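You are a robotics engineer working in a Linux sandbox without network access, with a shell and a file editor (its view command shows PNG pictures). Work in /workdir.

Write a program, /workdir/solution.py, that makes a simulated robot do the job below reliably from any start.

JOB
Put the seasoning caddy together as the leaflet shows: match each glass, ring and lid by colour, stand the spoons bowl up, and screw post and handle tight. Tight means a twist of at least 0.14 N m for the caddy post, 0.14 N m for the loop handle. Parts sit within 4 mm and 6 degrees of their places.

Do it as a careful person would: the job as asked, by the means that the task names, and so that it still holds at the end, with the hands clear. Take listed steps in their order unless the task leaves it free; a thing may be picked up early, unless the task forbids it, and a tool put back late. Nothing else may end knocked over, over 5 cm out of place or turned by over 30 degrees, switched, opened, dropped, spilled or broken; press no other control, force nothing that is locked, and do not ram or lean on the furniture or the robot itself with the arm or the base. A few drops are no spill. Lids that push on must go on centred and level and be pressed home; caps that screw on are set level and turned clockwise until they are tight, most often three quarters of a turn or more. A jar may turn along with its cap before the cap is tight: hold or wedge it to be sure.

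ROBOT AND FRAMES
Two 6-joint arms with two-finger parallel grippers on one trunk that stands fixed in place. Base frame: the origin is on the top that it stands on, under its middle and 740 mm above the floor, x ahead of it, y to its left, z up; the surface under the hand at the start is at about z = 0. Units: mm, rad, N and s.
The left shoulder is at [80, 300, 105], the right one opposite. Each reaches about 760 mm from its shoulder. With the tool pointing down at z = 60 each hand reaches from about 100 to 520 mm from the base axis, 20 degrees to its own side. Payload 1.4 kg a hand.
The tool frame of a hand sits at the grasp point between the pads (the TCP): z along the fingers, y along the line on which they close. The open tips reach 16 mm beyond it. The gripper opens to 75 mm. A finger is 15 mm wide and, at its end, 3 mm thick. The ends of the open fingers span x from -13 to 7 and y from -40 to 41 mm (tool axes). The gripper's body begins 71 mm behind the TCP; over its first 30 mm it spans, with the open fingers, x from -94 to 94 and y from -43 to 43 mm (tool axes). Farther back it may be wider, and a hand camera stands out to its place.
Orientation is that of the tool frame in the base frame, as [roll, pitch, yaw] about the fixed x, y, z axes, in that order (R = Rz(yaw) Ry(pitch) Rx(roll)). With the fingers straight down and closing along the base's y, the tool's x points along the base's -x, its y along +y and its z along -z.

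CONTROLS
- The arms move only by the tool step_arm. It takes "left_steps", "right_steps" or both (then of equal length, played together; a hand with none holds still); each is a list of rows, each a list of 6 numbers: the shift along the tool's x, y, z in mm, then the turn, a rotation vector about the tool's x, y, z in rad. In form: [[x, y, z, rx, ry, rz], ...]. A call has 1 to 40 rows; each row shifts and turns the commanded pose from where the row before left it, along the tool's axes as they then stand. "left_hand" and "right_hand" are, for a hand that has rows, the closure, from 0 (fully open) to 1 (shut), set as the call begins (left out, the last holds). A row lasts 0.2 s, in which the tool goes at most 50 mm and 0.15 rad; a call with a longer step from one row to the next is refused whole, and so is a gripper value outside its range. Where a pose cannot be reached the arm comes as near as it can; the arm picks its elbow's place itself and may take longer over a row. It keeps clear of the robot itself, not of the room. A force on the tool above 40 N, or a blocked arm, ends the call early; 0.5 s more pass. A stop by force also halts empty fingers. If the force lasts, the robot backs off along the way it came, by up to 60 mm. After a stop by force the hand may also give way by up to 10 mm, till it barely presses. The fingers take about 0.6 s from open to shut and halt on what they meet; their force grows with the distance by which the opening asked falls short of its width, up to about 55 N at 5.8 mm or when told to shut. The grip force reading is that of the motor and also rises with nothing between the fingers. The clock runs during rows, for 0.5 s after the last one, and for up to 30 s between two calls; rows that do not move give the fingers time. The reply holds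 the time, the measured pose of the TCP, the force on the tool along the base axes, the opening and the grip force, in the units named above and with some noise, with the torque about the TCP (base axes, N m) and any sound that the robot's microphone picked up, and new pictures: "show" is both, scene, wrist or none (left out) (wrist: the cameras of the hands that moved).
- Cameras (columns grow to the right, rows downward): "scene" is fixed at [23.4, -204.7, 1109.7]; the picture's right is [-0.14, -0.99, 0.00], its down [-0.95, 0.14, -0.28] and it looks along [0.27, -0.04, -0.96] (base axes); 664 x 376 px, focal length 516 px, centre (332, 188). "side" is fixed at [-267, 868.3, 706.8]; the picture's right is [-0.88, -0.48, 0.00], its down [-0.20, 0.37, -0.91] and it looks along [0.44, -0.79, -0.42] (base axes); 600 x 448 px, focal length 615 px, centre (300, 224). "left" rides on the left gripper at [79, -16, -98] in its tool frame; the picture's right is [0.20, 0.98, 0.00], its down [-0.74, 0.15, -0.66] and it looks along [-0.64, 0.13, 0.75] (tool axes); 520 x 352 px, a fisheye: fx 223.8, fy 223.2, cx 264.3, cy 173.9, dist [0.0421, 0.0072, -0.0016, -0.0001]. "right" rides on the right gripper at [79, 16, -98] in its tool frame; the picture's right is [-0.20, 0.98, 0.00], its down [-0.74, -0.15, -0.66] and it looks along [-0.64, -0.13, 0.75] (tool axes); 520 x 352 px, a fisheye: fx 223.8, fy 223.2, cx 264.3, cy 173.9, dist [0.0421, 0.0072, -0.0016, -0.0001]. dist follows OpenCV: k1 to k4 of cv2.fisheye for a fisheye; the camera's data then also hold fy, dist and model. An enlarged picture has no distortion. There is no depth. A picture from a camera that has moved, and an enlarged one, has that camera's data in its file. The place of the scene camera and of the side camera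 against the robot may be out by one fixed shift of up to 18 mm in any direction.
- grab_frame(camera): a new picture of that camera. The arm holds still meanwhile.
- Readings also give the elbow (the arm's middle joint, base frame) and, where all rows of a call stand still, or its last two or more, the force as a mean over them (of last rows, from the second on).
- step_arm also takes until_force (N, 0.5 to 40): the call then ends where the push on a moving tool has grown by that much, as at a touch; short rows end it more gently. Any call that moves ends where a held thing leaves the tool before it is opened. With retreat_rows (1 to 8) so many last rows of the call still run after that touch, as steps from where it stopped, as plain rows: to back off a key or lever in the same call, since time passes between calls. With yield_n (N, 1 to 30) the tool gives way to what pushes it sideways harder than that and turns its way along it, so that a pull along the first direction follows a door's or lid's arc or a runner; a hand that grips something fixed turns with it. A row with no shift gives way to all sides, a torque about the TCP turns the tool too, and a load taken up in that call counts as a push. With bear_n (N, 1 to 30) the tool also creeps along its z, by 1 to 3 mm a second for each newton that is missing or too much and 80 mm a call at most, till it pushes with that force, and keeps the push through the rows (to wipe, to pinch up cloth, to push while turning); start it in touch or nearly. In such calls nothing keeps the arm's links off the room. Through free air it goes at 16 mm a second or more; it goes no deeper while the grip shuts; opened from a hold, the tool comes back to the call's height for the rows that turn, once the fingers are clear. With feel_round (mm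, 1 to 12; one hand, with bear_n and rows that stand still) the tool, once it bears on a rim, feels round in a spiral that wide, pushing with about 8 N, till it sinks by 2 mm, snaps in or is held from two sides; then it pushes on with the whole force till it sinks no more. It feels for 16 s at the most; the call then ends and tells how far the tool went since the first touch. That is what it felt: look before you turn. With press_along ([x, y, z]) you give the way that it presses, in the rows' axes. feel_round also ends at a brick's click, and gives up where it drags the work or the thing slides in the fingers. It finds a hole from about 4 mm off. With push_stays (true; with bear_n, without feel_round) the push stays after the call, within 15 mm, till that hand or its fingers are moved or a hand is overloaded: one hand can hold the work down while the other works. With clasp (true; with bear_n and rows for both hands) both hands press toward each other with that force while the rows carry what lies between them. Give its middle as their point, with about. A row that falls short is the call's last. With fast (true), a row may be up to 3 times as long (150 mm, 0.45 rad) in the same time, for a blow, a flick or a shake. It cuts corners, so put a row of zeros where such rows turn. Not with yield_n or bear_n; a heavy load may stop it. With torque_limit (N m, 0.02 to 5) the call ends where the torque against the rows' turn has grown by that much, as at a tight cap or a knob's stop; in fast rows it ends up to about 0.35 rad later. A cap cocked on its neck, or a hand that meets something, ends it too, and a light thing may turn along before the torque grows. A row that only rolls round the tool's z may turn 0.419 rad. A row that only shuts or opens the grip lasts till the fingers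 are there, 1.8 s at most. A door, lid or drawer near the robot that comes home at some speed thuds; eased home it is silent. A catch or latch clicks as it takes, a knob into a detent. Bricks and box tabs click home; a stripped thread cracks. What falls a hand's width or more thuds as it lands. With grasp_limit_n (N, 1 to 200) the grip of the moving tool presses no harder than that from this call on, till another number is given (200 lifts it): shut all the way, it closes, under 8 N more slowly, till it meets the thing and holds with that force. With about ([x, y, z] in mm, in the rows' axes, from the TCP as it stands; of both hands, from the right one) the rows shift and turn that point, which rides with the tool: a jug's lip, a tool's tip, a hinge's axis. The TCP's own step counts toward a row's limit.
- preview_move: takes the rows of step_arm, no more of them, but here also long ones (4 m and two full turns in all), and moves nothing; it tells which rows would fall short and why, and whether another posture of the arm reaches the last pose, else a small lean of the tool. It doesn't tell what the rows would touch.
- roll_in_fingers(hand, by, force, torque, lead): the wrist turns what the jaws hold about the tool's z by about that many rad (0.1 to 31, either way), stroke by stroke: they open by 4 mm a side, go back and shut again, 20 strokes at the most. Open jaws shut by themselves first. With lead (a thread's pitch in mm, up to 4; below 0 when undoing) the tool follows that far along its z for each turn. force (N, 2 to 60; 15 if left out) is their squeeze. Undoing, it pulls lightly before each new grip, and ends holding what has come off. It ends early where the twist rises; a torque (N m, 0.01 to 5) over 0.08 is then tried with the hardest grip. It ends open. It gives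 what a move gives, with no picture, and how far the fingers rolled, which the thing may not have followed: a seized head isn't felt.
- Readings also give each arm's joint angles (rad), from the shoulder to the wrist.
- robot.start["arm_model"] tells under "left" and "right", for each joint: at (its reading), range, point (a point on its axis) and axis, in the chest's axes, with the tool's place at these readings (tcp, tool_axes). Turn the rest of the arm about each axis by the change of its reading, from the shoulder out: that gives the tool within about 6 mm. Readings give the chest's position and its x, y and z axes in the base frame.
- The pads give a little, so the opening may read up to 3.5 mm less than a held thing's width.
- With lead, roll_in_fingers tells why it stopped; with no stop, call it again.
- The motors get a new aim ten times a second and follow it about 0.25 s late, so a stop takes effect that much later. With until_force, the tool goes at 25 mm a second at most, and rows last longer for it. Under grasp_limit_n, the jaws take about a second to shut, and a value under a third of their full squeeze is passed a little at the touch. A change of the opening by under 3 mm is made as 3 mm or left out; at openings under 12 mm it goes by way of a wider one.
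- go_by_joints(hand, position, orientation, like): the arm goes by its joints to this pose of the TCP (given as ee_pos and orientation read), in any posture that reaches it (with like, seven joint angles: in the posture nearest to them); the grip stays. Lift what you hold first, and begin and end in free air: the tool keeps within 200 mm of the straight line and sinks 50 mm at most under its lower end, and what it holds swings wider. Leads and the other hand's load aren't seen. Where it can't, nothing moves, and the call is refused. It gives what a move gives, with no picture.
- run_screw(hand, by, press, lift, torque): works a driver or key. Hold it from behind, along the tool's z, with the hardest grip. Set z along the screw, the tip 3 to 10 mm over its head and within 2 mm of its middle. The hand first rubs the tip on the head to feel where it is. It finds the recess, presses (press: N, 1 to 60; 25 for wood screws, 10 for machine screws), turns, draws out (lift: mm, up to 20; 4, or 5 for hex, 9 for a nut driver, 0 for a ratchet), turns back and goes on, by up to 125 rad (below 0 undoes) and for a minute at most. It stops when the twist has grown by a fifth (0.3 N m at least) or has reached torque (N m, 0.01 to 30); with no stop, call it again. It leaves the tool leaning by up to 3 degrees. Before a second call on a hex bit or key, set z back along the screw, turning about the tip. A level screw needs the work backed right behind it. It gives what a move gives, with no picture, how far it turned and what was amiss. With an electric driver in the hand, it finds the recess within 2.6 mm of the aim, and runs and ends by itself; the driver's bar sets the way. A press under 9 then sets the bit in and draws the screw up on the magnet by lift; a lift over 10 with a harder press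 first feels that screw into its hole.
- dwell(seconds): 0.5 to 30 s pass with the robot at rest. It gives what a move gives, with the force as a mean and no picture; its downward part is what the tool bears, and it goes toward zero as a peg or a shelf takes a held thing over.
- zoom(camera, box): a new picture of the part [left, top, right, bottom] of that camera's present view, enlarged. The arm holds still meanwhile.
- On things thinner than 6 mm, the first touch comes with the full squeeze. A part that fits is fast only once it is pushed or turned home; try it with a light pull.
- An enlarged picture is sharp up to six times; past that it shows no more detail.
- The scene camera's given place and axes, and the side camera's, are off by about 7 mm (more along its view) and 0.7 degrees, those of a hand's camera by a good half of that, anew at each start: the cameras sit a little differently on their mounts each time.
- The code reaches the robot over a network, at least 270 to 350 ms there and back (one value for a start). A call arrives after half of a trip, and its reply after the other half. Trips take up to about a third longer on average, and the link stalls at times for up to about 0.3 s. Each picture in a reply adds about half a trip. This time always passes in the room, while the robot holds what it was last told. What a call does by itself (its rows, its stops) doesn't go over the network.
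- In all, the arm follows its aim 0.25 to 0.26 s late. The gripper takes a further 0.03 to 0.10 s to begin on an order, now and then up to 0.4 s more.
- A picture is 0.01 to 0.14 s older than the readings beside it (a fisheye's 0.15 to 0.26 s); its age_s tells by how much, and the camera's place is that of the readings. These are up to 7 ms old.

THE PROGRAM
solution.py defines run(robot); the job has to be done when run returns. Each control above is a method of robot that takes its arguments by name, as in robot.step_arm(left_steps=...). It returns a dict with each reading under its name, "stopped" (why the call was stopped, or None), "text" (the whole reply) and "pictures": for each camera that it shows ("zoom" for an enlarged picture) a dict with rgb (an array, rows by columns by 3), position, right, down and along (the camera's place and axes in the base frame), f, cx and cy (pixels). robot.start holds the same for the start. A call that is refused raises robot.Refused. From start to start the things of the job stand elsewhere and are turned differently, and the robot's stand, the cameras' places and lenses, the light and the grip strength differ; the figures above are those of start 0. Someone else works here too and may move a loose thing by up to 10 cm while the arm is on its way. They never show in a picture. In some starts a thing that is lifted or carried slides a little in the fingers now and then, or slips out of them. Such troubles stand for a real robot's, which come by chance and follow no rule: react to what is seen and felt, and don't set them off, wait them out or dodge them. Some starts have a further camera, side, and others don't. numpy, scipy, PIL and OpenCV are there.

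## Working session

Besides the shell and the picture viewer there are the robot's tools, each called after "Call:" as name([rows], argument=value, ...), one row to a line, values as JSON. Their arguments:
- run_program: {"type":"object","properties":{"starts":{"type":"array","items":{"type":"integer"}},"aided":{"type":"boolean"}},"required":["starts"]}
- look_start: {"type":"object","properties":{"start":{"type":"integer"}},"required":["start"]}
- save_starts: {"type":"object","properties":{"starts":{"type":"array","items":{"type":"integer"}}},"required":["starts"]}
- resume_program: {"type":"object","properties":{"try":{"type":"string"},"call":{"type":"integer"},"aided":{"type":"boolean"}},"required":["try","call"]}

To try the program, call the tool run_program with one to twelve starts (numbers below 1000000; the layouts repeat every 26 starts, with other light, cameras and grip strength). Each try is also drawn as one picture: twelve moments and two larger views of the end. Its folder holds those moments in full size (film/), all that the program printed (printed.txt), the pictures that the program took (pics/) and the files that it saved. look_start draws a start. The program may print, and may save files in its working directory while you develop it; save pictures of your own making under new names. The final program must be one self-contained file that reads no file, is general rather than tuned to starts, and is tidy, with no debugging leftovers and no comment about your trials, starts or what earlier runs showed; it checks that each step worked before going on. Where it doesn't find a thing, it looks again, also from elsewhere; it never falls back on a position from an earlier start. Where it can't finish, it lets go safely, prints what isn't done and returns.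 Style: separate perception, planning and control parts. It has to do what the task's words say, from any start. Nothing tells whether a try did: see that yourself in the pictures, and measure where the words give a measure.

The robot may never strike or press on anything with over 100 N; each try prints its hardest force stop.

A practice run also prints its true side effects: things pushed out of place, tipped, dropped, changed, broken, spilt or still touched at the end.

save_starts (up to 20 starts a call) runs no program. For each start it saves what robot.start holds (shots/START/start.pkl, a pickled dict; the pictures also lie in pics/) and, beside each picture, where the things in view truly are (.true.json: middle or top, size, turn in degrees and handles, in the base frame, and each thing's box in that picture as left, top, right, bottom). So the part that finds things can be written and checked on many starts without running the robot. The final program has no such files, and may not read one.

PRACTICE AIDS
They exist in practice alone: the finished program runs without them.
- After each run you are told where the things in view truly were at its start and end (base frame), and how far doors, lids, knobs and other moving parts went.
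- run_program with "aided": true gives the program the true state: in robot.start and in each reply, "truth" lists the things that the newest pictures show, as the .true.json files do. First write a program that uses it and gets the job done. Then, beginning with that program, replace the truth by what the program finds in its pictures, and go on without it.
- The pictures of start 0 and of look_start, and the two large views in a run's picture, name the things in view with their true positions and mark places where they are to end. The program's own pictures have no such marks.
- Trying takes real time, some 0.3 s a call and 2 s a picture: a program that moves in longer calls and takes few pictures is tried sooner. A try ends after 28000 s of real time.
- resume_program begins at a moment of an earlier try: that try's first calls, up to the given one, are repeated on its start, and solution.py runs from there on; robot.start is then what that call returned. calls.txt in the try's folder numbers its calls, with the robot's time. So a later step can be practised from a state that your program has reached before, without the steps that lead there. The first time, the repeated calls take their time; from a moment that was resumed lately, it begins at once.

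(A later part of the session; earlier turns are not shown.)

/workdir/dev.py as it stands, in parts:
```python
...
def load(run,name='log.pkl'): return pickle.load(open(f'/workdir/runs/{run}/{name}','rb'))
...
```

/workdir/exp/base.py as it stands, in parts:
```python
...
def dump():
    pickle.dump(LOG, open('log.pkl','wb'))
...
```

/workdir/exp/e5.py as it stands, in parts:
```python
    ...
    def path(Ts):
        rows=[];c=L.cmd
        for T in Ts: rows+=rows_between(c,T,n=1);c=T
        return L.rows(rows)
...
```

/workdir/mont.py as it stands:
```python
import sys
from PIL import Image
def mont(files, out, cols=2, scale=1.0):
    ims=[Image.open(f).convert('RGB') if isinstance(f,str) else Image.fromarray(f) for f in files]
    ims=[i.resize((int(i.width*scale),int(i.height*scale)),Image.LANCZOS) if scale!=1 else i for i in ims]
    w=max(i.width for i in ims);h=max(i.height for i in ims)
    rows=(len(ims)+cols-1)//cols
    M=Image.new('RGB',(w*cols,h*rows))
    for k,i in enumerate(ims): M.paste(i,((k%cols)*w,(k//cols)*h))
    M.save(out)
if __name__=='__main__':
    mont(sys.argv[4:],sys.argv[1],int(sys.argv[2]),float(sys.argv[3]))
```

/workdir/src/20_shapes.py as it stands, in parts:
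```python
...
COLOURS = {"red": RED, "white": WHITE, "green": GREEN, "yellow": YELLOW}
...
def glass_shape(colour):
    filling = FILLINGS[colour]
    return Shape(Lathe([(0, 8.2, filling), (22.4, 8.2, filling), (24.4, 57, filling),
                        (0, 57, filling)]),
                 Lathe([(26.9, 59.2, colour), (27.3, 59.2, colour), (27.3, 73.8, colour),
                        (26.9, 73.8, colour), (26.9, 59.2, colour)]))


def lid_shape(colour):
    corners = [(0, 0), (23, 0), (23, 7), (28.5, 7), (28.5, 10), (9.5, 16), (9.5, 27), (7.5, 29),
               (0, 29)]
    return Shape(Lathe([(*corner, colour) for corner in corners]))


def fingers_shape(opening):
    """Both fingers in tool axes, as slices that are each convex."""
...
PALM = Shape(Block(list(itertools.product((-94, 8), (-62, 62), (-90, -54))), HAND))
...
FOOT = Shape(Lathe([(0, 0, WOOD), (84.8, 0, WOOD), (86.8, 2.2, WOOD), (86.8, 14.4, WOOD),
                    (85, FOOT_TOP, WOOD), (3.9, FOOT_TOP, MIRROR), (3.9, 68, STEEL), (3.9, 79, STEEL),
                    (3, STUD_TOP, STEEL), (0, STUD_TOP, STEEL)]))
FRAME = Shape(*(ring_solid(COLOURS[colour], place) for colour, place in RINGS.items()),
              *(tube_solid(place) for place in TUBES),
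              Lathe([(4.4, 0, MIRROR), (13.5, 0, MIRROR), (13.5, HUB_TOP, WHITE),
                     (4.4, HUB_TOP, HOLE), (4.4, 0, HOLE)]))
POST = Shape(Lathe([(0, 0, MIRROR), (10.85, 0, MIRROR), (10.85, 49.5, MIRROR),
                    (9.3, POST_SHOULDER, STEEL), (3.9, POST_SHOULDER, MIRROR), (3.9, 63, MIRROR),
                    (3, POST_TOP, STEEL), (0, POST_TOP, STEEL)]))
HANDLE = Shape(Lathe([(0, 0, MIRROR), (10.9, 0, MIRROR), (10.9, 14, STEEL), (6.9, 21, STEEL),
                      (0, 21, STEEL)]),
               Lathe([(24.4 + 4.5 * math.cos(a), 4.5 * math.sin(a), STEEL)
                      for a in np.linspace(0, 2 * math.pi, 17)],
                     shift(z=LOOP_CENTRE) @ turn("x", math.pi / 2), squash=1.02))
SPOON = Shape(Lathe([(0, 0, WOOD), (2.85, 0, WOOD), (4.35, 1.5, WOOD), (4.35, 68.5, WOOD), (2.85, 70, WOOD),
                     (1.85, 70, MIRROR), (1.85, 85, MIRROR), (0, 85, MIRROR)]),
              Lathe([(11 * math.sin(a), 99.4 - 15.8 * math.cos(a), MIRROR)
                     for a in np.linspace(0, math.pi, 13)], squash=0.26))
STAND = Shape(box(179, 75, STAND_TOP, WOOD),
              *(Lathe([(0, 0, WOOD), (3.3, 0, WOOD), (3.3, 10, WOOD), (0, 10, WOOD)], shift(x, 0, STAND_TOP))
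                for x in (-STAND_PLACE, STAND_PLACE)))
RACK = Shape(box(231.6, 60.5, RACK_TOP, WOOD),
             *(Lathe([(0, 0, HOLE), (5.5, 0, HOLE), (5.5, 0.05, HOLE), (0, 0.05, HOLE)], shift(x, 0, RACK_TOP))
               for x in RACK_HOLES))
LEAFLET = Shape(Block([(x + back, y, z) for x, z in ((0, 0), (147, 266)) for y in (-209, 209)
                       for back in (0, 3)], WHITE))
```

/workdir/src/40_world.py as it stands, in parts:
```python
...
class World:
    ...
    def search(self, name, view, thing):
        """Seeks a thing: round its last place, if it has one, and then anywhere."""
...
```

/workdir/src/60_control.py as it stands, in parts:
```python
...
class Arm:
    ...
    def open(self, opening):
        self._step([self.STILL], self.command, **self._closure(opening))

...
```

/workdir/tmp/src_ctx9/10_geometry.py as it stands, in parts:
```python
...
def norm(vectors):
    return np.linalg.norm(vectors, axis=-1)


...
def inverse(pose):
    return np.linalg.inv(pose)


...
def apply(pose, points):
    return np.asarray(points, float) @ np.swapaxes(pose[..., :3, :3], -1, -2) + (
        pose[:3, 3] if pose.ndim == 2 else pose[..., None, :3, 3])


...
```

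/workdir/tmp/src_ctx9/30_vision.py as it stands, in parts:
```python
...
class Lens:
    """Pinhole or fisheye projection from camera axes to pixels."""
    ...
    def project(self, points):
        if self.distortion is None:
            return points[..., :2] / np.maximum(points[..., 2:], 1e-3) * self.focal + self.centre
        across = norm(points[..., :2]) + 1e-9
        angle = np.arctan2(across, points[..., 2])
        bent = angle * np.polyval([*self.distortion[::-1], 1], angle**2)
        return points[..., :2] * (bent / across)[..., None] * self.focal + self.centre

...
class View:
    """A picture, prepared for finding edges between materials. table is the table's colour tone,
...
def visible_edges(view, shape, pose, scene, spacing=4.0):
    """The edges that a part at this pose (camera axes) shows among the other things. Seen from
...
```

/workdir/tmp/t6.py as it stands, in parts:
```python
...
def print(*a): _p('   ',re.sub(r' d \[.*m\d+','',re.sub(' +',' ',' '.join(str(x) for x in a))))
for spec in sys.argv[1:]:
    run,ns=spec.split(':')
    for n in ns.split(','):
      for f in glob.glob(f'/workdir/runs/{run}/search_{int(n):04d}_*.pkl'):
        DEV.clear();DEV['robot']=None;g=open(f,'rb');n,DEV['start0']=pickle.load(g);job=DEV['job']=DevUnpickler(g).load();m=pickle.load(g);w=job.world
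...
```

```bash
cd /workdir && sed -n 260,357p src/30_vision.py; grep -n -A14 "^SPOON\b\|^SPOON =" src/20_shapes.py
```

```text
    motion = edge_motion(view.lens, edges, expected)
    spread = math.sqrt(np.einsum("ij,jk,ik->i", motion, covariance, motion).max())
    pose, tolerance = expected, max(2.0, 1.5 * spread)
    if spread > 3:
        size = shape.radius * view.lens.focal[0] / norm(apply(expected, shape.centre))
        factor = int(np.clip(min(size / 45, spread / 4), 1, 4))
        pose = rough_fit(view.reduced(factor), shape, expected, covariance, scene)
        tolerance = 2.0 + 1.5 * factor
    prior = np.zeros((7, 7))
    prior[:6, :6], prior[6, 6] = np.linalg.inv(covariance), 1 / 0.35**2
    for tolerance in np.geomspace(tolerance, 1.3, 3 + int(tolerance / 2.5)):
        edges = visible_edges(view, shape, pose, scene)
        if len(edges.points) < 12:
            return Fit(expected)
        offsets, weights = match_edges(view, edges, tolerance)
        motion = np.c_[edge_motion(view.lens, edges, pose), np.ones(len(offsets))]
        noise = (0.25 * tolerance)**2 * max(1.0, weights.sum() / 25)
        strayed, step = np.r_[step_between(expected, pose), 0], np.zeros(7)
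        for _ in range(6):
            misfit = offsets - motion @ step
            weighted = motion.T * weights / (1 + (misfit / (0.4 * tolerance))**2) / noise
            step = np.linalg.solve(weighted @ motion + prior, weighted @ offsets - prior @ strayed)
        pose = pose @ twist(step[:6])
    needed = np.where((edges.inner >= STEEL) | (edges.inner == edges.outer), 0.06, 0.1)
    quality = np.mean((weights > needed) & (np.abs(misfit) < 1.0))
    joint = weighted @ motion
    information = joint[:6, :6] - np.outer(joint[6, :6], joint[6, :6]) / (joint[6, 6] + prior[6, 6])
    return Fit(pose, quality, information, weighted[:6] @ (offsets - motion @ step))


def colour_agreement(view, shape, pose, scene):
    """How well the colours in the picture suit a part at this pose (camera axes), 0 to 1."""
    rays = apply(pose, shape.points)
    pixels = view.lens.project(rays)
    depth, materials = cast_rays([(shape, pose)], rays)
    seen = view.lens.shows(pixels) & (depth < cast_rays(scene, rays)[0]) & (materials != HOLE)
    return view.likeness(materials[seen], pixels[seen, None]).mean() if seen.any() else 0.0


def background_agreement(view, shape, pose, scene):
    """The share of a part's outline beside which the expected background shows, 0 to 1."""
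    edges = visible_edges(view, shape, pose, scene)
    plain = (edges.outer < WHITE) & ~np.isin(edges.outer, shape.materials)
    beside = edges.pixels + 8 * view.lens.focal[0] / norm(pose[:3, 3]) * edges.normals
    return view.likeness(edges.outer[plain], beside[plain, None]).mean() if plain.sum() > 12 else 0.0


def ground_heights(supports, places):
    """Height of the topmost support, a (shape, pose) pair, or else of the table at each place."""
    sky = 1e5
    depth = cast_rays([(shape, shift(z=-sky) @ pose) for shape, pose in supports],
                      places * [1, 1, 0] - [0, 0, sky])[0]
    return np.where(np.isfinite(depth), (1 - depth) * sky, 0.0)


def grid(x_range, y_range, stride):
    return np.mgrid[slice(*x_range, stride), slice(*y_range, stride), 0:1].reshape(3, -1).T


def colour_scores(view, camera, shape, rests, places):
    """How much better a part's colours suit it than its surroundings, for each rest pose (rows)
    moved to each place (columns)."""
    known = np.flatnonzero(shape.materials != HOLE)
    known = known[np.unique(np.round(shape.points[known] / 6), axis=0, return_index=True)[1]]
    known = known[np.resize(np.random.default_rng(0).permutation(len(known)), 48)]
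    to_camera, scores = inverse(camera), []
    offsets = np.array_split((places @ to_camera[:3, :3].T).astype(np.float32), len(places) // 20000 + 1)

    def likeness(points):
        points = apply(to_camera, points).astype(np.float32)[:, None]
        return np.concatenate([view.likeness(shape.materials[known], view.lens.project(points + part))
                               .mean(axis=0) for part in offsets])

    for rest in rests:
        core, centre = apply(rest, shape.points[known]), apply(rest, shape.centre)
        outward = unit((core - centre) * [1, 1, 0])
        extent = ((apply(rest, shape.points) - centre) @ outward.T).max(axis=0)
        halo = core + outward * (extent + 14 - ((core - centre) * outward).sum(axis=1))[:, None]
        scores.append(likeness(core) - 0.8 * likeness(halo))
    return np.array(scores)


def colour_candidates(view, camera, shape, rests, area, supports):
    """Poses at which the colours suit a part that rests in one of these ways on the table or on
    the supports, the likeliest first. The area is given by its ranges in x and y."""
    places = grid(*area, float(np.clip(shape.radius / 8, 4, 16)))
    places[:, 2] = ground_heights(supports, places)
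    places = places[view.lens.shows(view.lens.project(apply(inverse(camera), places)))]
    score = colour_scores(view, camera, shape, rests, places).max(axis=0) if len(places) else np.zeros(1)
    given = []
    while score.max() > 0.04:
        nearby = places[score.argmax()] + grid((-12, 13), (-12, 13), 2.0)
        fine = colour_scores(view, camera, shape, rests, nearby)
        rest, index = np.unravel_index(fine.argmax(), fine.shape)
        score[norm(places - places[score.argmax()]) < max(25.0, 0.5 * shape.radius)] = 0
        if all(norm(nearby[index] - other) > 12 for other in given):
            given.append(nearby[index])
            yield shift(*nearby[index]) @ rests[rest]
251:SPOON = Shape(Lathe([(0, 0, WOOD), (2.85, 0, WOOD), (4.35, 1.5, WOOD), (4.35, 68.5, WOOD), (2.85, 70, WOOD),
252-                     (1.85, 70, MIRROR), (1.85, 85, MIRROR), (0, 85, MIRROR)]),
253-              Lathe([(11 * math.sin(a), 99.4 - 15.8 * math.cos(a), MIRROR)
254-                     for a in np.linspace(0, math.pi, 13)], squash=0.26))
255-STAND = Shape(box(179, 75, STAND_TOP, WOOD),
256-              *(Lathe([(0, 0, WOOD), (3.3, 0, WOOD), (3.3, 10, WOOD), (0, 10, WOOD)], shift(x, 0, STAND_TOP))
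257-                for x in (-STAND_PLACE, STAND_PLACE)))
258-RACK = Shape(box(231.6, 60.5, RACK_TOP, WOOD),
259-             *(Lathe([(0, 0, HOLE), (5.5, 0, HOLE), (5.5, 0.05, HOLE), (0, 0.05, HOLE)], shift(x, 0, RACK_TOP))
260-               for x in RACK_HOLES))
261-LEAFLET = Shape(Block([(x + back, y, z) for x, z in ((0, 0), (147, 266)) for y in (-209, 209)
262-                       for back in (0, 3)], WHITE))
```

```bash
cd /workdir && python3 - <<'E'
import pickle,glob
c=pickle.load(open('runs/030_start28/cases.pkl','rb'))
x=[k for k in c if k['n']==501 and 'spoon' in k['name']][0]
print([t for t in x['truth'] if 'spoon' in t['name']][:2])
print(x.keys())
E
ls runs/030_start28/pics | sed -n '200,206p'; ls runs; cat tmp/ck.py; cat dev.py | head -40; ls tmp/*.py | tr '\n' ' '
```

```text
[{'name': 'seasoning spoon', 'centre': [311.0, -325.0, 63.0], 'size': [22.0, 9.0, 115.0], 'yaw': -87.0, 'tilt': 0, 'foot_top_z': [5.0, 120.0]}, {'name': 'seasoning spoon', 'centre': [371.0, -322.0, 63.0], 'size': [22.0, 9.0, 115.0], 'yaw': -87.0, 'tilt': 0, 'foot_top_z': [5.0, 120.0]}]
dict_keys(['n', 'name', 'cam', 'ok', 'lens', 'table', 'exp', 'cov', 'pose', 'q', 'opening', 'mount', 'camera', 'reading', 'poses', 'truth'])
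297_zoom.png
298_zoom.json
298_zoom.png
299_zoom.json
299_zoom.png
302_zoom.json
302_zoom.png
002_start0
003_start0
004_start0
004_start7
005_start12
005_start2
006_start0
007_start0
008_start1
009_start1
010_start0
010_start1
010_start2
010_start3
010_start5
010_start8
011_start3
012_start3
013_start3
014_start3
014_start4
015_start3
016_start3
017_start0
017_start1
017_start2
017_start3
018_start2
019_start0
019_start1
019_start4
019_start8
020_start0
020_start1
021_start1
021_start12
021_start2
021_start6
022_start0
022_start12
022_start3
022_start5
023_start12
023_start3
023_start5
023_start9
024_start10
024_start4
024_start7
024_start8
025_start0
025_start11
025_start2
026_start11
026_start4
027_start11
027_start4
028_start26
028_start29
028_start37
028_start38
029_start27
029_start31
029_start32
029_start35
030_start28
030_start30
030_start33
030_start36
import os;os.environ['OMP_NUM_THREADS']=os.environ['OPENBLAS_NUM_THREADS']='1'
exec(open('dev.py').read())
_p=print
exec(open('devhooks.py').read());print=_p
def loadck(f):
    DEV.clear();DEV['robot']=None;g=open(f,'rb');n,DEV['start0']=pickle.load(g);DEV['job']=DevUnpickler(g).load();return DEV['job']
import pickle,glob,time,sys,json
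from mont import mont
def loadsrc(g,upto='99'):
    for f in sorted(glob.glob('/workdir/src/*.py')):
        if f.split('/')[-1][:2]<=upto: exec(compile(open(f).read(),f,'exec'),g)
def load(run,name='log.pkl'): return pickle.load(open(f'/workdir/runs/{run}/{name}','rb'))
loadsrc(globals())
np.set_printoptions(precision=2, suppress=True, linewidth=170)
def truth(r,name): return [t for t in r['truth'] if name in t['name']]
def overlay(view,items,scene=(),scale=1,flip=False):
    im=cv2.resize(view.rgb,None,fx=scale,fy=scale,interpolation=cv2.INTER_CUBIC)
    for shape,pose in items:
        e=visible_edges(view,shape,pose,[s for s in scene if s[0] is not shape])
        if not len(e.points): continue
        o,w=match_edges(view,e,1.3)
        for p,ww,oo in zip(e.pixels,w,o): cv2.circle(im,tuple((p*scale*16-8).astype(int)),12,(255,0,255) if ww>.06 and abs(oo)<1.2 else (0,0,0),-1,cv2.LINE_AA,4)
    return im[::-1,::-1].copy() if flip else im
def mkview(p): return View(p['rgb'],Lens.of(p),table_tone(p['rgb']))
from scipy.spatial import cKDTree
def bundle(items,make,g,free,rounds=5,tol=2.5):
    """items: dicts view,pose,prior(cov),exp(pose),scene,arg"""
    for rd in range(rounds):
        acc={};ng=len(free);H=np.eye(ng)*.05;B=np.zeros(ng);back=[];res=[];t=max(1.3,tol*.75**rd)
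        for it in items:
            v=it['view'];sh=make(g,it.get('arg'));e=visible_edges(v.lens,sh,it['pose'],it['scene'],3)
            s,w=match_edges(v,e,t);J=np.c_[edge_motion(v.lens,e,it['pose']),np.ones(len(s))];G=[]
            def disp(sh2):
                e2=visible_edges(v.lens,sh2,it['pose'],it['scene'],1.)
                d,j=cKDTree(np.c_[e2.pixels,e2.normals*6]).query(np.c_[e.pixels,e.normals*6])
                return np.where(d<2.5,((e2.pixels[j]-e.pixels)*(e.normals+e2.normals[j])/2).sum(1),np.nan)
            d0=disp(sh)
            for k in free: G.append((disp(make({**g,k:g[k]+.15},it.get('arg')))-d0)/.15)
            G=np.array(G).T;ok=np.isfinite(G).all(1);G=np.nan_to_num(G)
            w=w*ok/(1+(s/(.7*t))**2)/.5**2/4
            P=np.zeros((7,7));P[:6,:6]=np.linalg.inv(it['prior']);P[6,6]=1/.2**2
            a=acc.setdefault(it.get('group',id(it)),[P,0,-P@np.r_[step_between(it['exp'],it['pose']),0]])
            a[0]=a[0]+J.T@(J*w[:,None]);a[1]=a[1]+J.T@(G*w[:,None]);a[2]=a[2]+J.T@(w*s);H+=G.T@(G*w[:,None]);B+=G.T@(w*s);res.append(s[w>.03])
        for a in acc.values(): a[0]=np.linalg.inv(a[0]);H-=a[1].T@a[0]@a[1];B-=a[1].T@a[0]@a[2]
        back=[acc[it.get('group',id(it))] for it in items]
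        d=np.linalg.solve(H,B);g={**g,**{k:g[k]+x for k,x in zip(free,d)}}
tmp/a.py tmp/a1.py tmp/a2.py tmp/a3.py tmp/b.py tmp/b1.py tmp/b2.py tmp/b3.py tmp/b4.py tmp/c1.py tmp/c2.py tmp/c3.py tmp/calib.py tmp/ck.py tmp/crop.py tmp/e1.py tmp/e2.py tmp/e3.py tmp/e4.py tmp/e5.py tmp/ed1.py tmp/ed2.py tmp/ed3.py tmp/edit1.py tmp/edit10.py tmp/edit11.py tmp/edit12.py tmp/edit13.py tmp/edit14.py tmp/edit15.py tmp/edit16.py tmp/edit17.py tmp/edit2.py tmp/edit3.py tmp/edit4.py tmp/edit5.py tmp/edit6.py tmp/edit7.py tmp/edit8.py tmp/edit9.py tmp/layouts.py tmp/m1.py tmp/mkitems.py tmp/mock.py tmp/p1.py tmp/p2.py tmp/p3.py tmp/pic.py tmp/r1.py tmp/t1.py tmp/t10.py tmp/t11.py tmp/t12.py tmp/t13.py tmp/t14.py tmp/t15.py tmp/t16.py tmp/t17.py tmp/t2.py tmp/t3.py tmp/t4.py tmp/t5.py tmp/t6.py tmp/t7.py tmp/t8.py tmp/t9.py 
```

```bash
cd /workdir && python3 - <<'E'
import cv2,numpy as np
ims=[]
for n,(x,y,s) in ((501,(215,230,110)),(631,(0,0,520)),(646,(0,0,520)),(557,(0,0,520))):
    im=cv2.imread(f'runs/030_start28/v{n:04d}.jpg')
    ims.append(cv2.resize(im[y:y+s,x:x+s],(520,520),interpolation=cv2.INTER_CUBIC))
cv2.imwrite('tmp/m.png',np.vstack([np.hstack(ims[:2]),np.hstack(ims[2:])]))
E
```

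```text
(no output)
```

View /workdir/tmp/m.png

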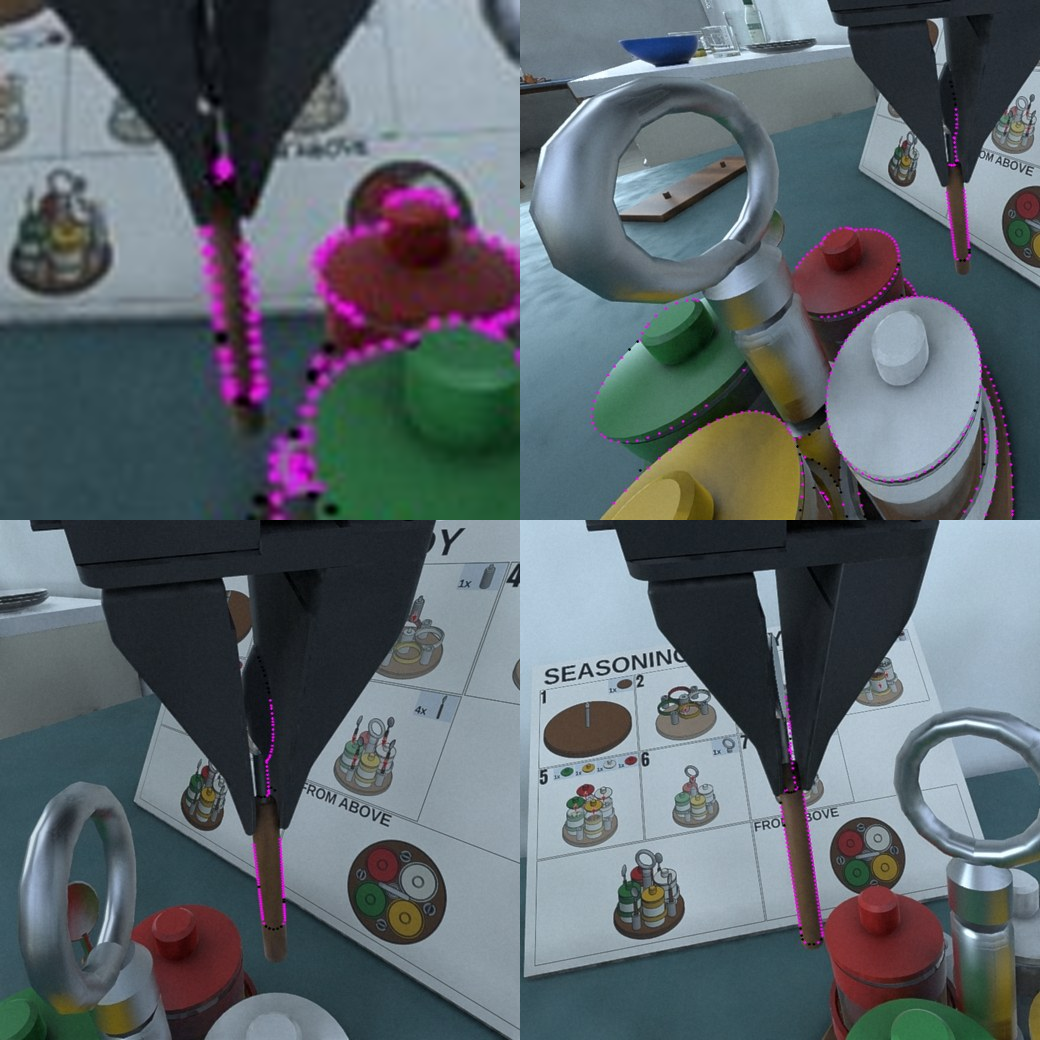

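```bash
cd /workdir && nproc && cp -r src tmp/src_ctx10 && cat > tmp/t18.py <<'E'
# bench: held spoon pictures; reference = first close look after the lift
exec(open('tmp/ck.py').read())
from multiprocessing import Pool
def shapes():
    s={'foot':FOOT,'ring frame':FRAME,'spoon rack':RACK,'stand':STAND,'leaflet':LEAFLET,'post':POST,'loop handle':HANDLE}
    for n,c in COLOURS.items(): s[n+' lid']=lid_shape(c);s[n+' glass']=glass_shape(c)
    for k in range(4): s[f'spoon {k+1}']=SPOON
    return s
S=shapes()
def gather():
    out=[]
    for run in sorted(glob.glob('runs/02[6-9]*')+glob.glob('runs/03*')):
        if not os.path.exists(run+'/cases.pkl'): continue
        cs=[c for c in pickle.load(open(run+'/cases.pkl','rb')) if c['name'].startswith('spoon') and 'rack' not in c['name'] and c['cam']!='scene']
        import re
        log=open(run+'/log.txt').read().split('\n');stops=[int(re.search(r'\[(\d+)\]',l).group(1)) for l in log if 'TEXT stopped' in l]
        ref=None
        for c in cs:
            if c['opening']>10: ref=None;continue
            if ref is None or ref['name']!=c['name']: ref=c;c['first']=True
            if ref['q']<0.8 or any(ref['n']<s<c['n'] for s in stops): continue
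            out.append(dict(c,run=run,ref=ref['pose'],truth=None,first=c is ref))
    return out
def setup(c):
    f=glob.glob(f"{c['run']}/pics/*{c['n']:03d}_zoom.png")
    f=[x for x in f if int(os.path.basename(x).split('_')[0])==c['n']]
    if not f: return None,None
    rgb=cv2.imread(f[0])[...,::-1].copy();l=c['lens']
    view=View(rgb,Lens(l['focal'],l['centre'],l['size'],l['distortion']),c['table'],c['camera'][2,:3])
    tc=inverse(c['camera']);tool=inverse(c['mount'])
    return view,[(S[n],tc@p) for n,p in c['poses'].items() if n!=c['name']]+[(fingers_shape(c['opening']),tool),(PALM,tool)]
if __name__=='__main__' and len(sys.argv)==1:
    cs=gather();cs=[c for c in cs if setup(c)[0] is not None];pickle.dump(cs,open('tmp/spooncases.pkl','wb'))
    print(len(cs),sum(c['first'] for c in cs))
    for run in sorted({c['run'] for c in cs}):
        print(run,' '.join(('|' if c['first'] else '')+'%d:%.1f'%(c['n'],norm(c['pose'][:3,3]-c['ref'][:3,3])) for c in cs if c['run']==run))
E
python3 tmp/t18.py
```

```text
2
63 11
runs/026_start11 75:0.4 80:0.7 129:3.0
runs/026_start4 42:1.2 89:1.7 96:2.5 |171:0.0 174:1.6
runs/027_start11 44:2.7 |72:0.0 169:1.5
runs/028_start29 589:1.5
runs/028_start37 536:1.9 561:2.3 564:2.2
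runs/028_start38 565:0.7
runs/029_start27 |669:0.0 732:1.8 735:1.7 738:1.7 740:2.0 758:0.6 761:1.3
runs/029_start31 590:1.4 593:2.2 597:5.0 600:2.4 675:1.6 678:2.2 680:2.5 |720:0.0
runs/029_start35 647:2.2 651:5.1 |705:0.0 708:5.0
runs/030_start28 |498:0.0 507:12.0 613:1.8 615:0.4 |628:0.0 633:10.3 639:11.2 744:0.6 746:0.6 755:0.9 757:1.5
runs/030_start30 |589:0.0 594:0.4 603:0.7 715:0.8 717:0.5 743:5.4 746:8.9 749:26.2
runs/030_start33 472:0.2 475:0.7 |497:0.0 504:0.2 569:0.6 571:1.1
runs/030_start36 |523:0.0 699:0.3 |713:0.0
```

```bash
cd /workdir && for r in 030_start28 028_start26 027_start11; do ls runs/$r/pics/*.png | wc -l; grep -c -E "zoom|grab" runs/$r/trace.txt; done; ls runs/030_start28/pics/*.png | sed 's/.*\///; s/_.*//' | tr '\n' ' ' | cut -c1-1500; echo; grep -E "zoom|grab" runs/030_start28/trace.txt | awk '{printf "%s ",$1}' | cut -c1-1500; sed -n '495,503p' runs/030_start28/calls.txt | cut -c1-150; df -h /workdir | tail -1
```

```text
281
277
200
196
86
82
000 000 000 000 003 006 007 008 009 010 011 014 015 016 017 018 019 023 026 031 042 043 044 045 046 050 053 057 059 065 068 072 075 078 082 086 091 094 097 101 103 107 112 115 120 123 125 127 130 132 135 141 145 150 160 161 162 163 164 168 170 176 178 183 185 187 189 194 197 200 205 208 212 214 216 218 221 225 227 232 241 242 243 244 245 248 250 253 255 260 263 267 269 272 275 278 284 295 296 297 298 299 302 304 310 312 316 320 323 325 328 332 335 340 342 345 347 350 353 356 359 361 366 377 378 379 380 381 384 386 389 392 397 400 403 405 409 412 415 419 428 429 430 431 432 435 437 442 444 449 451 454 457 460 462 464 468 472 475 479 481 484 486 488 492 498 500 504 507 509 512 514 517 522 524 529 532 534 536 539 543 546 550 553 555 557 559 561 563 565 568 571 573 575 578 580 582 584 586 588 590 592 594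 597 599 603 606 608 611 613 615 617 621 626 627 628 629 630 633 635 639 642 643 644 645 646 648 650 654 656 661 664 668 670 673 676 678 683 686 688 691 694 697 699 701 704 730 732 734 736 738 741 744 746 748 750 753 755 757 759 763 766 768 772 781 782 783 784 785 788 790 793 795 799 801 803 806 809 812 814 818 

2 4 5 6 7 8 9 11 12 13 14 15 16 19 21 25 34 35 36 37 38 41 43 46 48 53 55 58 60 63 66 69 73 75 78 81 83 86 90 92 97 99 101 103 105 107 110 115 118 123 131 132 133 134 135 138 140 145 147 151 153 155 157 161 164 167 171 174 177 179 181 183 186 189 191 196 204 205 206 207 208 211 213 215 217 222 225 228 230 233 236 239 244 255 256 257 258 259 262 264 269 271 275 278 281 283 286 290 292 297 299 302 304 307 309 312 315 317 322 332 333 334 335 336 339 341 344 347 352 354 357 359 363 366 369 373 381 382 383 384 385 388 390 395 397 401 403 406 409 412 414 416 420 423 426 430 432 435 437 439 443 448 450 454 457 459 462 464 467 471 473 478 481 483 485 488 492 494 498 501 503 505 507 509 511 513 516 518 520 522 525 527 529 531 533 535 537 539 541 544 546 550 553 555 557 559 561 563 567 572 573 574 575 576 579 581 585 588 589 590 591 592 594 596 600 602 607 610 613 615 618 621 623 628 631 633 636 639 642 644 646 648 674 676 678 680 682 685 688 690 692 694 696 698 700 702 706 709 711 715 724 725 726 727 728 731 733 736 738 742 744 746 749 752 755 757 761 
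495 1174.6 s step_arm
496 1176.8 s step_arm
497 1178.6 s step_arm
498 1178.9 s zoom
499 1194.1 s step_arm
500 1198.1 s step_arm
501 1198.4 s zoom
502 1202.7 s step_arm
503 1203.0 s zoom
/dev/vda        252G   18G   65G  22% /
```

```bash
cd /workdir && python3 - <<'E'
s=open('tmp/t18.py').read()
a=s.index("    f=glob.glob(f\"{c['run']}/pics");b=s.index("    rgb=cv2.imread")
s=s[:a]+"""    calls=[int(l.split()[0]) for l in open(c['run']+'/trace.txt') if l.split()[1] in('zoom','grab_frame')]
    fs=sorted((x for x in glob.glob(c['run']+'/pics/*.png') if not os.path.basename(x).startswith('000')),key=lambda x:int(os.path.basename(x).split('_')[0]))
    if len(fs)!=len(calls): return None,None
    f=[fs[calls.index(c['n'])]]
"""+s[b:]
open('tmp/t18.py','w').write(s)
E
python3 tmp/t18.py
```

```text
197 48
runs/026_start11 |73:0.0 75:0.4 78:0.6 80:0.7 83:0.7 |118:0.0 120:1.5 123:1.7 126:2.9 129:3.0 131:3.2
runs/026_start4 |40:0.0 42:1.2 45:1.3 48:3.9 51:4.3 |78:0.0 80:2.2 83:1.6 86:1.6 89:1.7 92:1.9 96:2.5 |171:0.0 174:1.6 177:1.6
runs/027_start11 |42:0.0 44:2.7 47:2.3 50:2.0 53:1.5 56:2.1 60:2.1 |72:0.0 74:0.4 76:0.3 79:0.3 |165:0.0 167:0.6 169:1.5 171:1.3
runs/027_start4 |85:0.0 88:1.1 91:1.4
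runs/028_start26 |550:0.0 553:0.8 556:1.2 558:1.4 560:1.0 562:0.8
runs/028_start29 |577:0.0 580:1.0 583:1.2 586:1.1 589:1.5 592:1.7 594:1.8 |648:0.0 651:0.4 654:1.3 656:1.8
runs/028_start37 |509:0.0 512:1.6 515:1.5 517:1.7 |531:0.0 533:1.7 536:1.9 538:2.6 |551:0.0 553:2.4 556:2.1 558:2.2 561:2.3 564:2.2 |606:0.0 608:0.7 611:0.4
runs/028_start38 |532:0.0 535:0.2 538:0.3 540:0.1 |552:0.0 555:1.3 558:1.0 561:0.9 563:0.9 565:0.7
runs/029_start27 |600:0.0 |669:0.0 |727:0.0 729:1.4 732:1.8 735:1.7 738:1.7 740:2.0 |753:0.0 756:0.5 758:0.6 761:1.3 763:2.6
runs/029_start31 |587:0.0 590:1.4 593:2.2 595:3.1 597:5.0 600:2.4 |647:0.0 |672:0.0 675:1.6 678:2.2 680:2.5 |720:0.0 723:0.2 725:0.9
runs/029_start32 |638:0.0 641:1.6 643:2.5 645:1.4
runs/029_start35 |557:0.0 |642:0.0 644:0.8 647:2.2 649:5.4 651:5.1 |705:0.0 708:5.0 711:6.4 713:6.4
runs/030_start28 |498:0.0 501:12.9 503:12.9 505:12.4 507:12.0 |607:0.0 610:1.3 613:1.8 615:0.4 |628:0.0 631:9.4 633:10.3 636:10.7 639:11.2 642:10.8 |715:0.0 |742:0.0 744:0.6 746:0.6 749:0.8 752:1.8 755:0.9 757:1.5
runs/030_start30 |559:0.0 |589:0.0 591:0.7 594:0.4 597:0.4 600:0.5 603:0.7 |652:0.0 |680:0.0 |709:0.0 712:0.4 715:0.8 717:0.5 |730:0.0 737:0.5 740:5.5 743:5.4 746:8.9 749:26.2
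runs/030_start33 |469:0.0 472:0.2 475:0.7 477:0.9 479:1.4 482:1.2 484:0.5 |497:0.0 500:0.6 502:1.0 504:0.2 |565:0.0 567:1.0 569:0.6 571:1.1 573:1.2
runs/030_start36 |523:0.0 |693:0.0 696:0.3 699:0.3 701:0.1 |713:0.0 |739:0.0 742:1.6 744:1.1 746:1.2
```

```bash
cd /workdir && cat > tmp/t19.py <<'E'
exec(open('tmp/t18.py').read().split("if __name__")[0])
cs=pickle.load(open('tmp/spooncases.pkl','rb'))
def crop(c,poses,size=210):
    view,others=setup(c);tip=view.lens.project(apply(c['ref'],np.array([[0,0,0.],[0,0,75]])));m=tip.mean(0);h=norm(tip[0]-tip[1])*.62
    k=size*2/(2*h);M=np.array([[-k,0,size/2+k*(m[0]-.5)],[0,-k,size+k*(m[1]-.5)]])
    im=cv2.warpAffine(np.clip(view.rgb*1.5,0,255).astype(np.uint8),M,(size,size*2),flags=cv2.INTER_CUBIC)
    for p,col in zip(poses,((255,255,0),(255,0,255),(0,255,0))):
        e=visible_edges(view,SPOON,p,others,4)
        for q in e.pixels: cv2.circle(im,tuple(int(v) for v in (M@np.r_[q-.5,1])*16),13,col,-1,cv2.LINE_AA,4)
    cv2.putText(im,c['run'][5:]+':%d'%c['n'],(2,14),0,.45,(255,255,255));return im[...,::-1]
def find(s):
    r,n=s.split(':');return [c for c in cs if c['run'].endswith(r) and c['n']==int(n)][0]
if __name__=='__main__':
    ims=[crop(c,[c['ref'],c['pose']]) for c in map(find,sys.argv[1:])]
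    ims+=[ims[0]*0]*(-len(ims)%6)
    cv2.imwrite('tmp/m.png',np.vstack([np.hstack(ims[k:k+6]) for k in range(0,len(ims),6)]))
E
python3 tmp/t19.py 029_start35:705 029_start35:708 029_start35:642 029_start35:649 029_start31:587 029_start31:597 028_start37:551 028_start37:553 030_start30:737 030_start30:740 030_start30:746 030_start30:749
```

```text
(no output)
```

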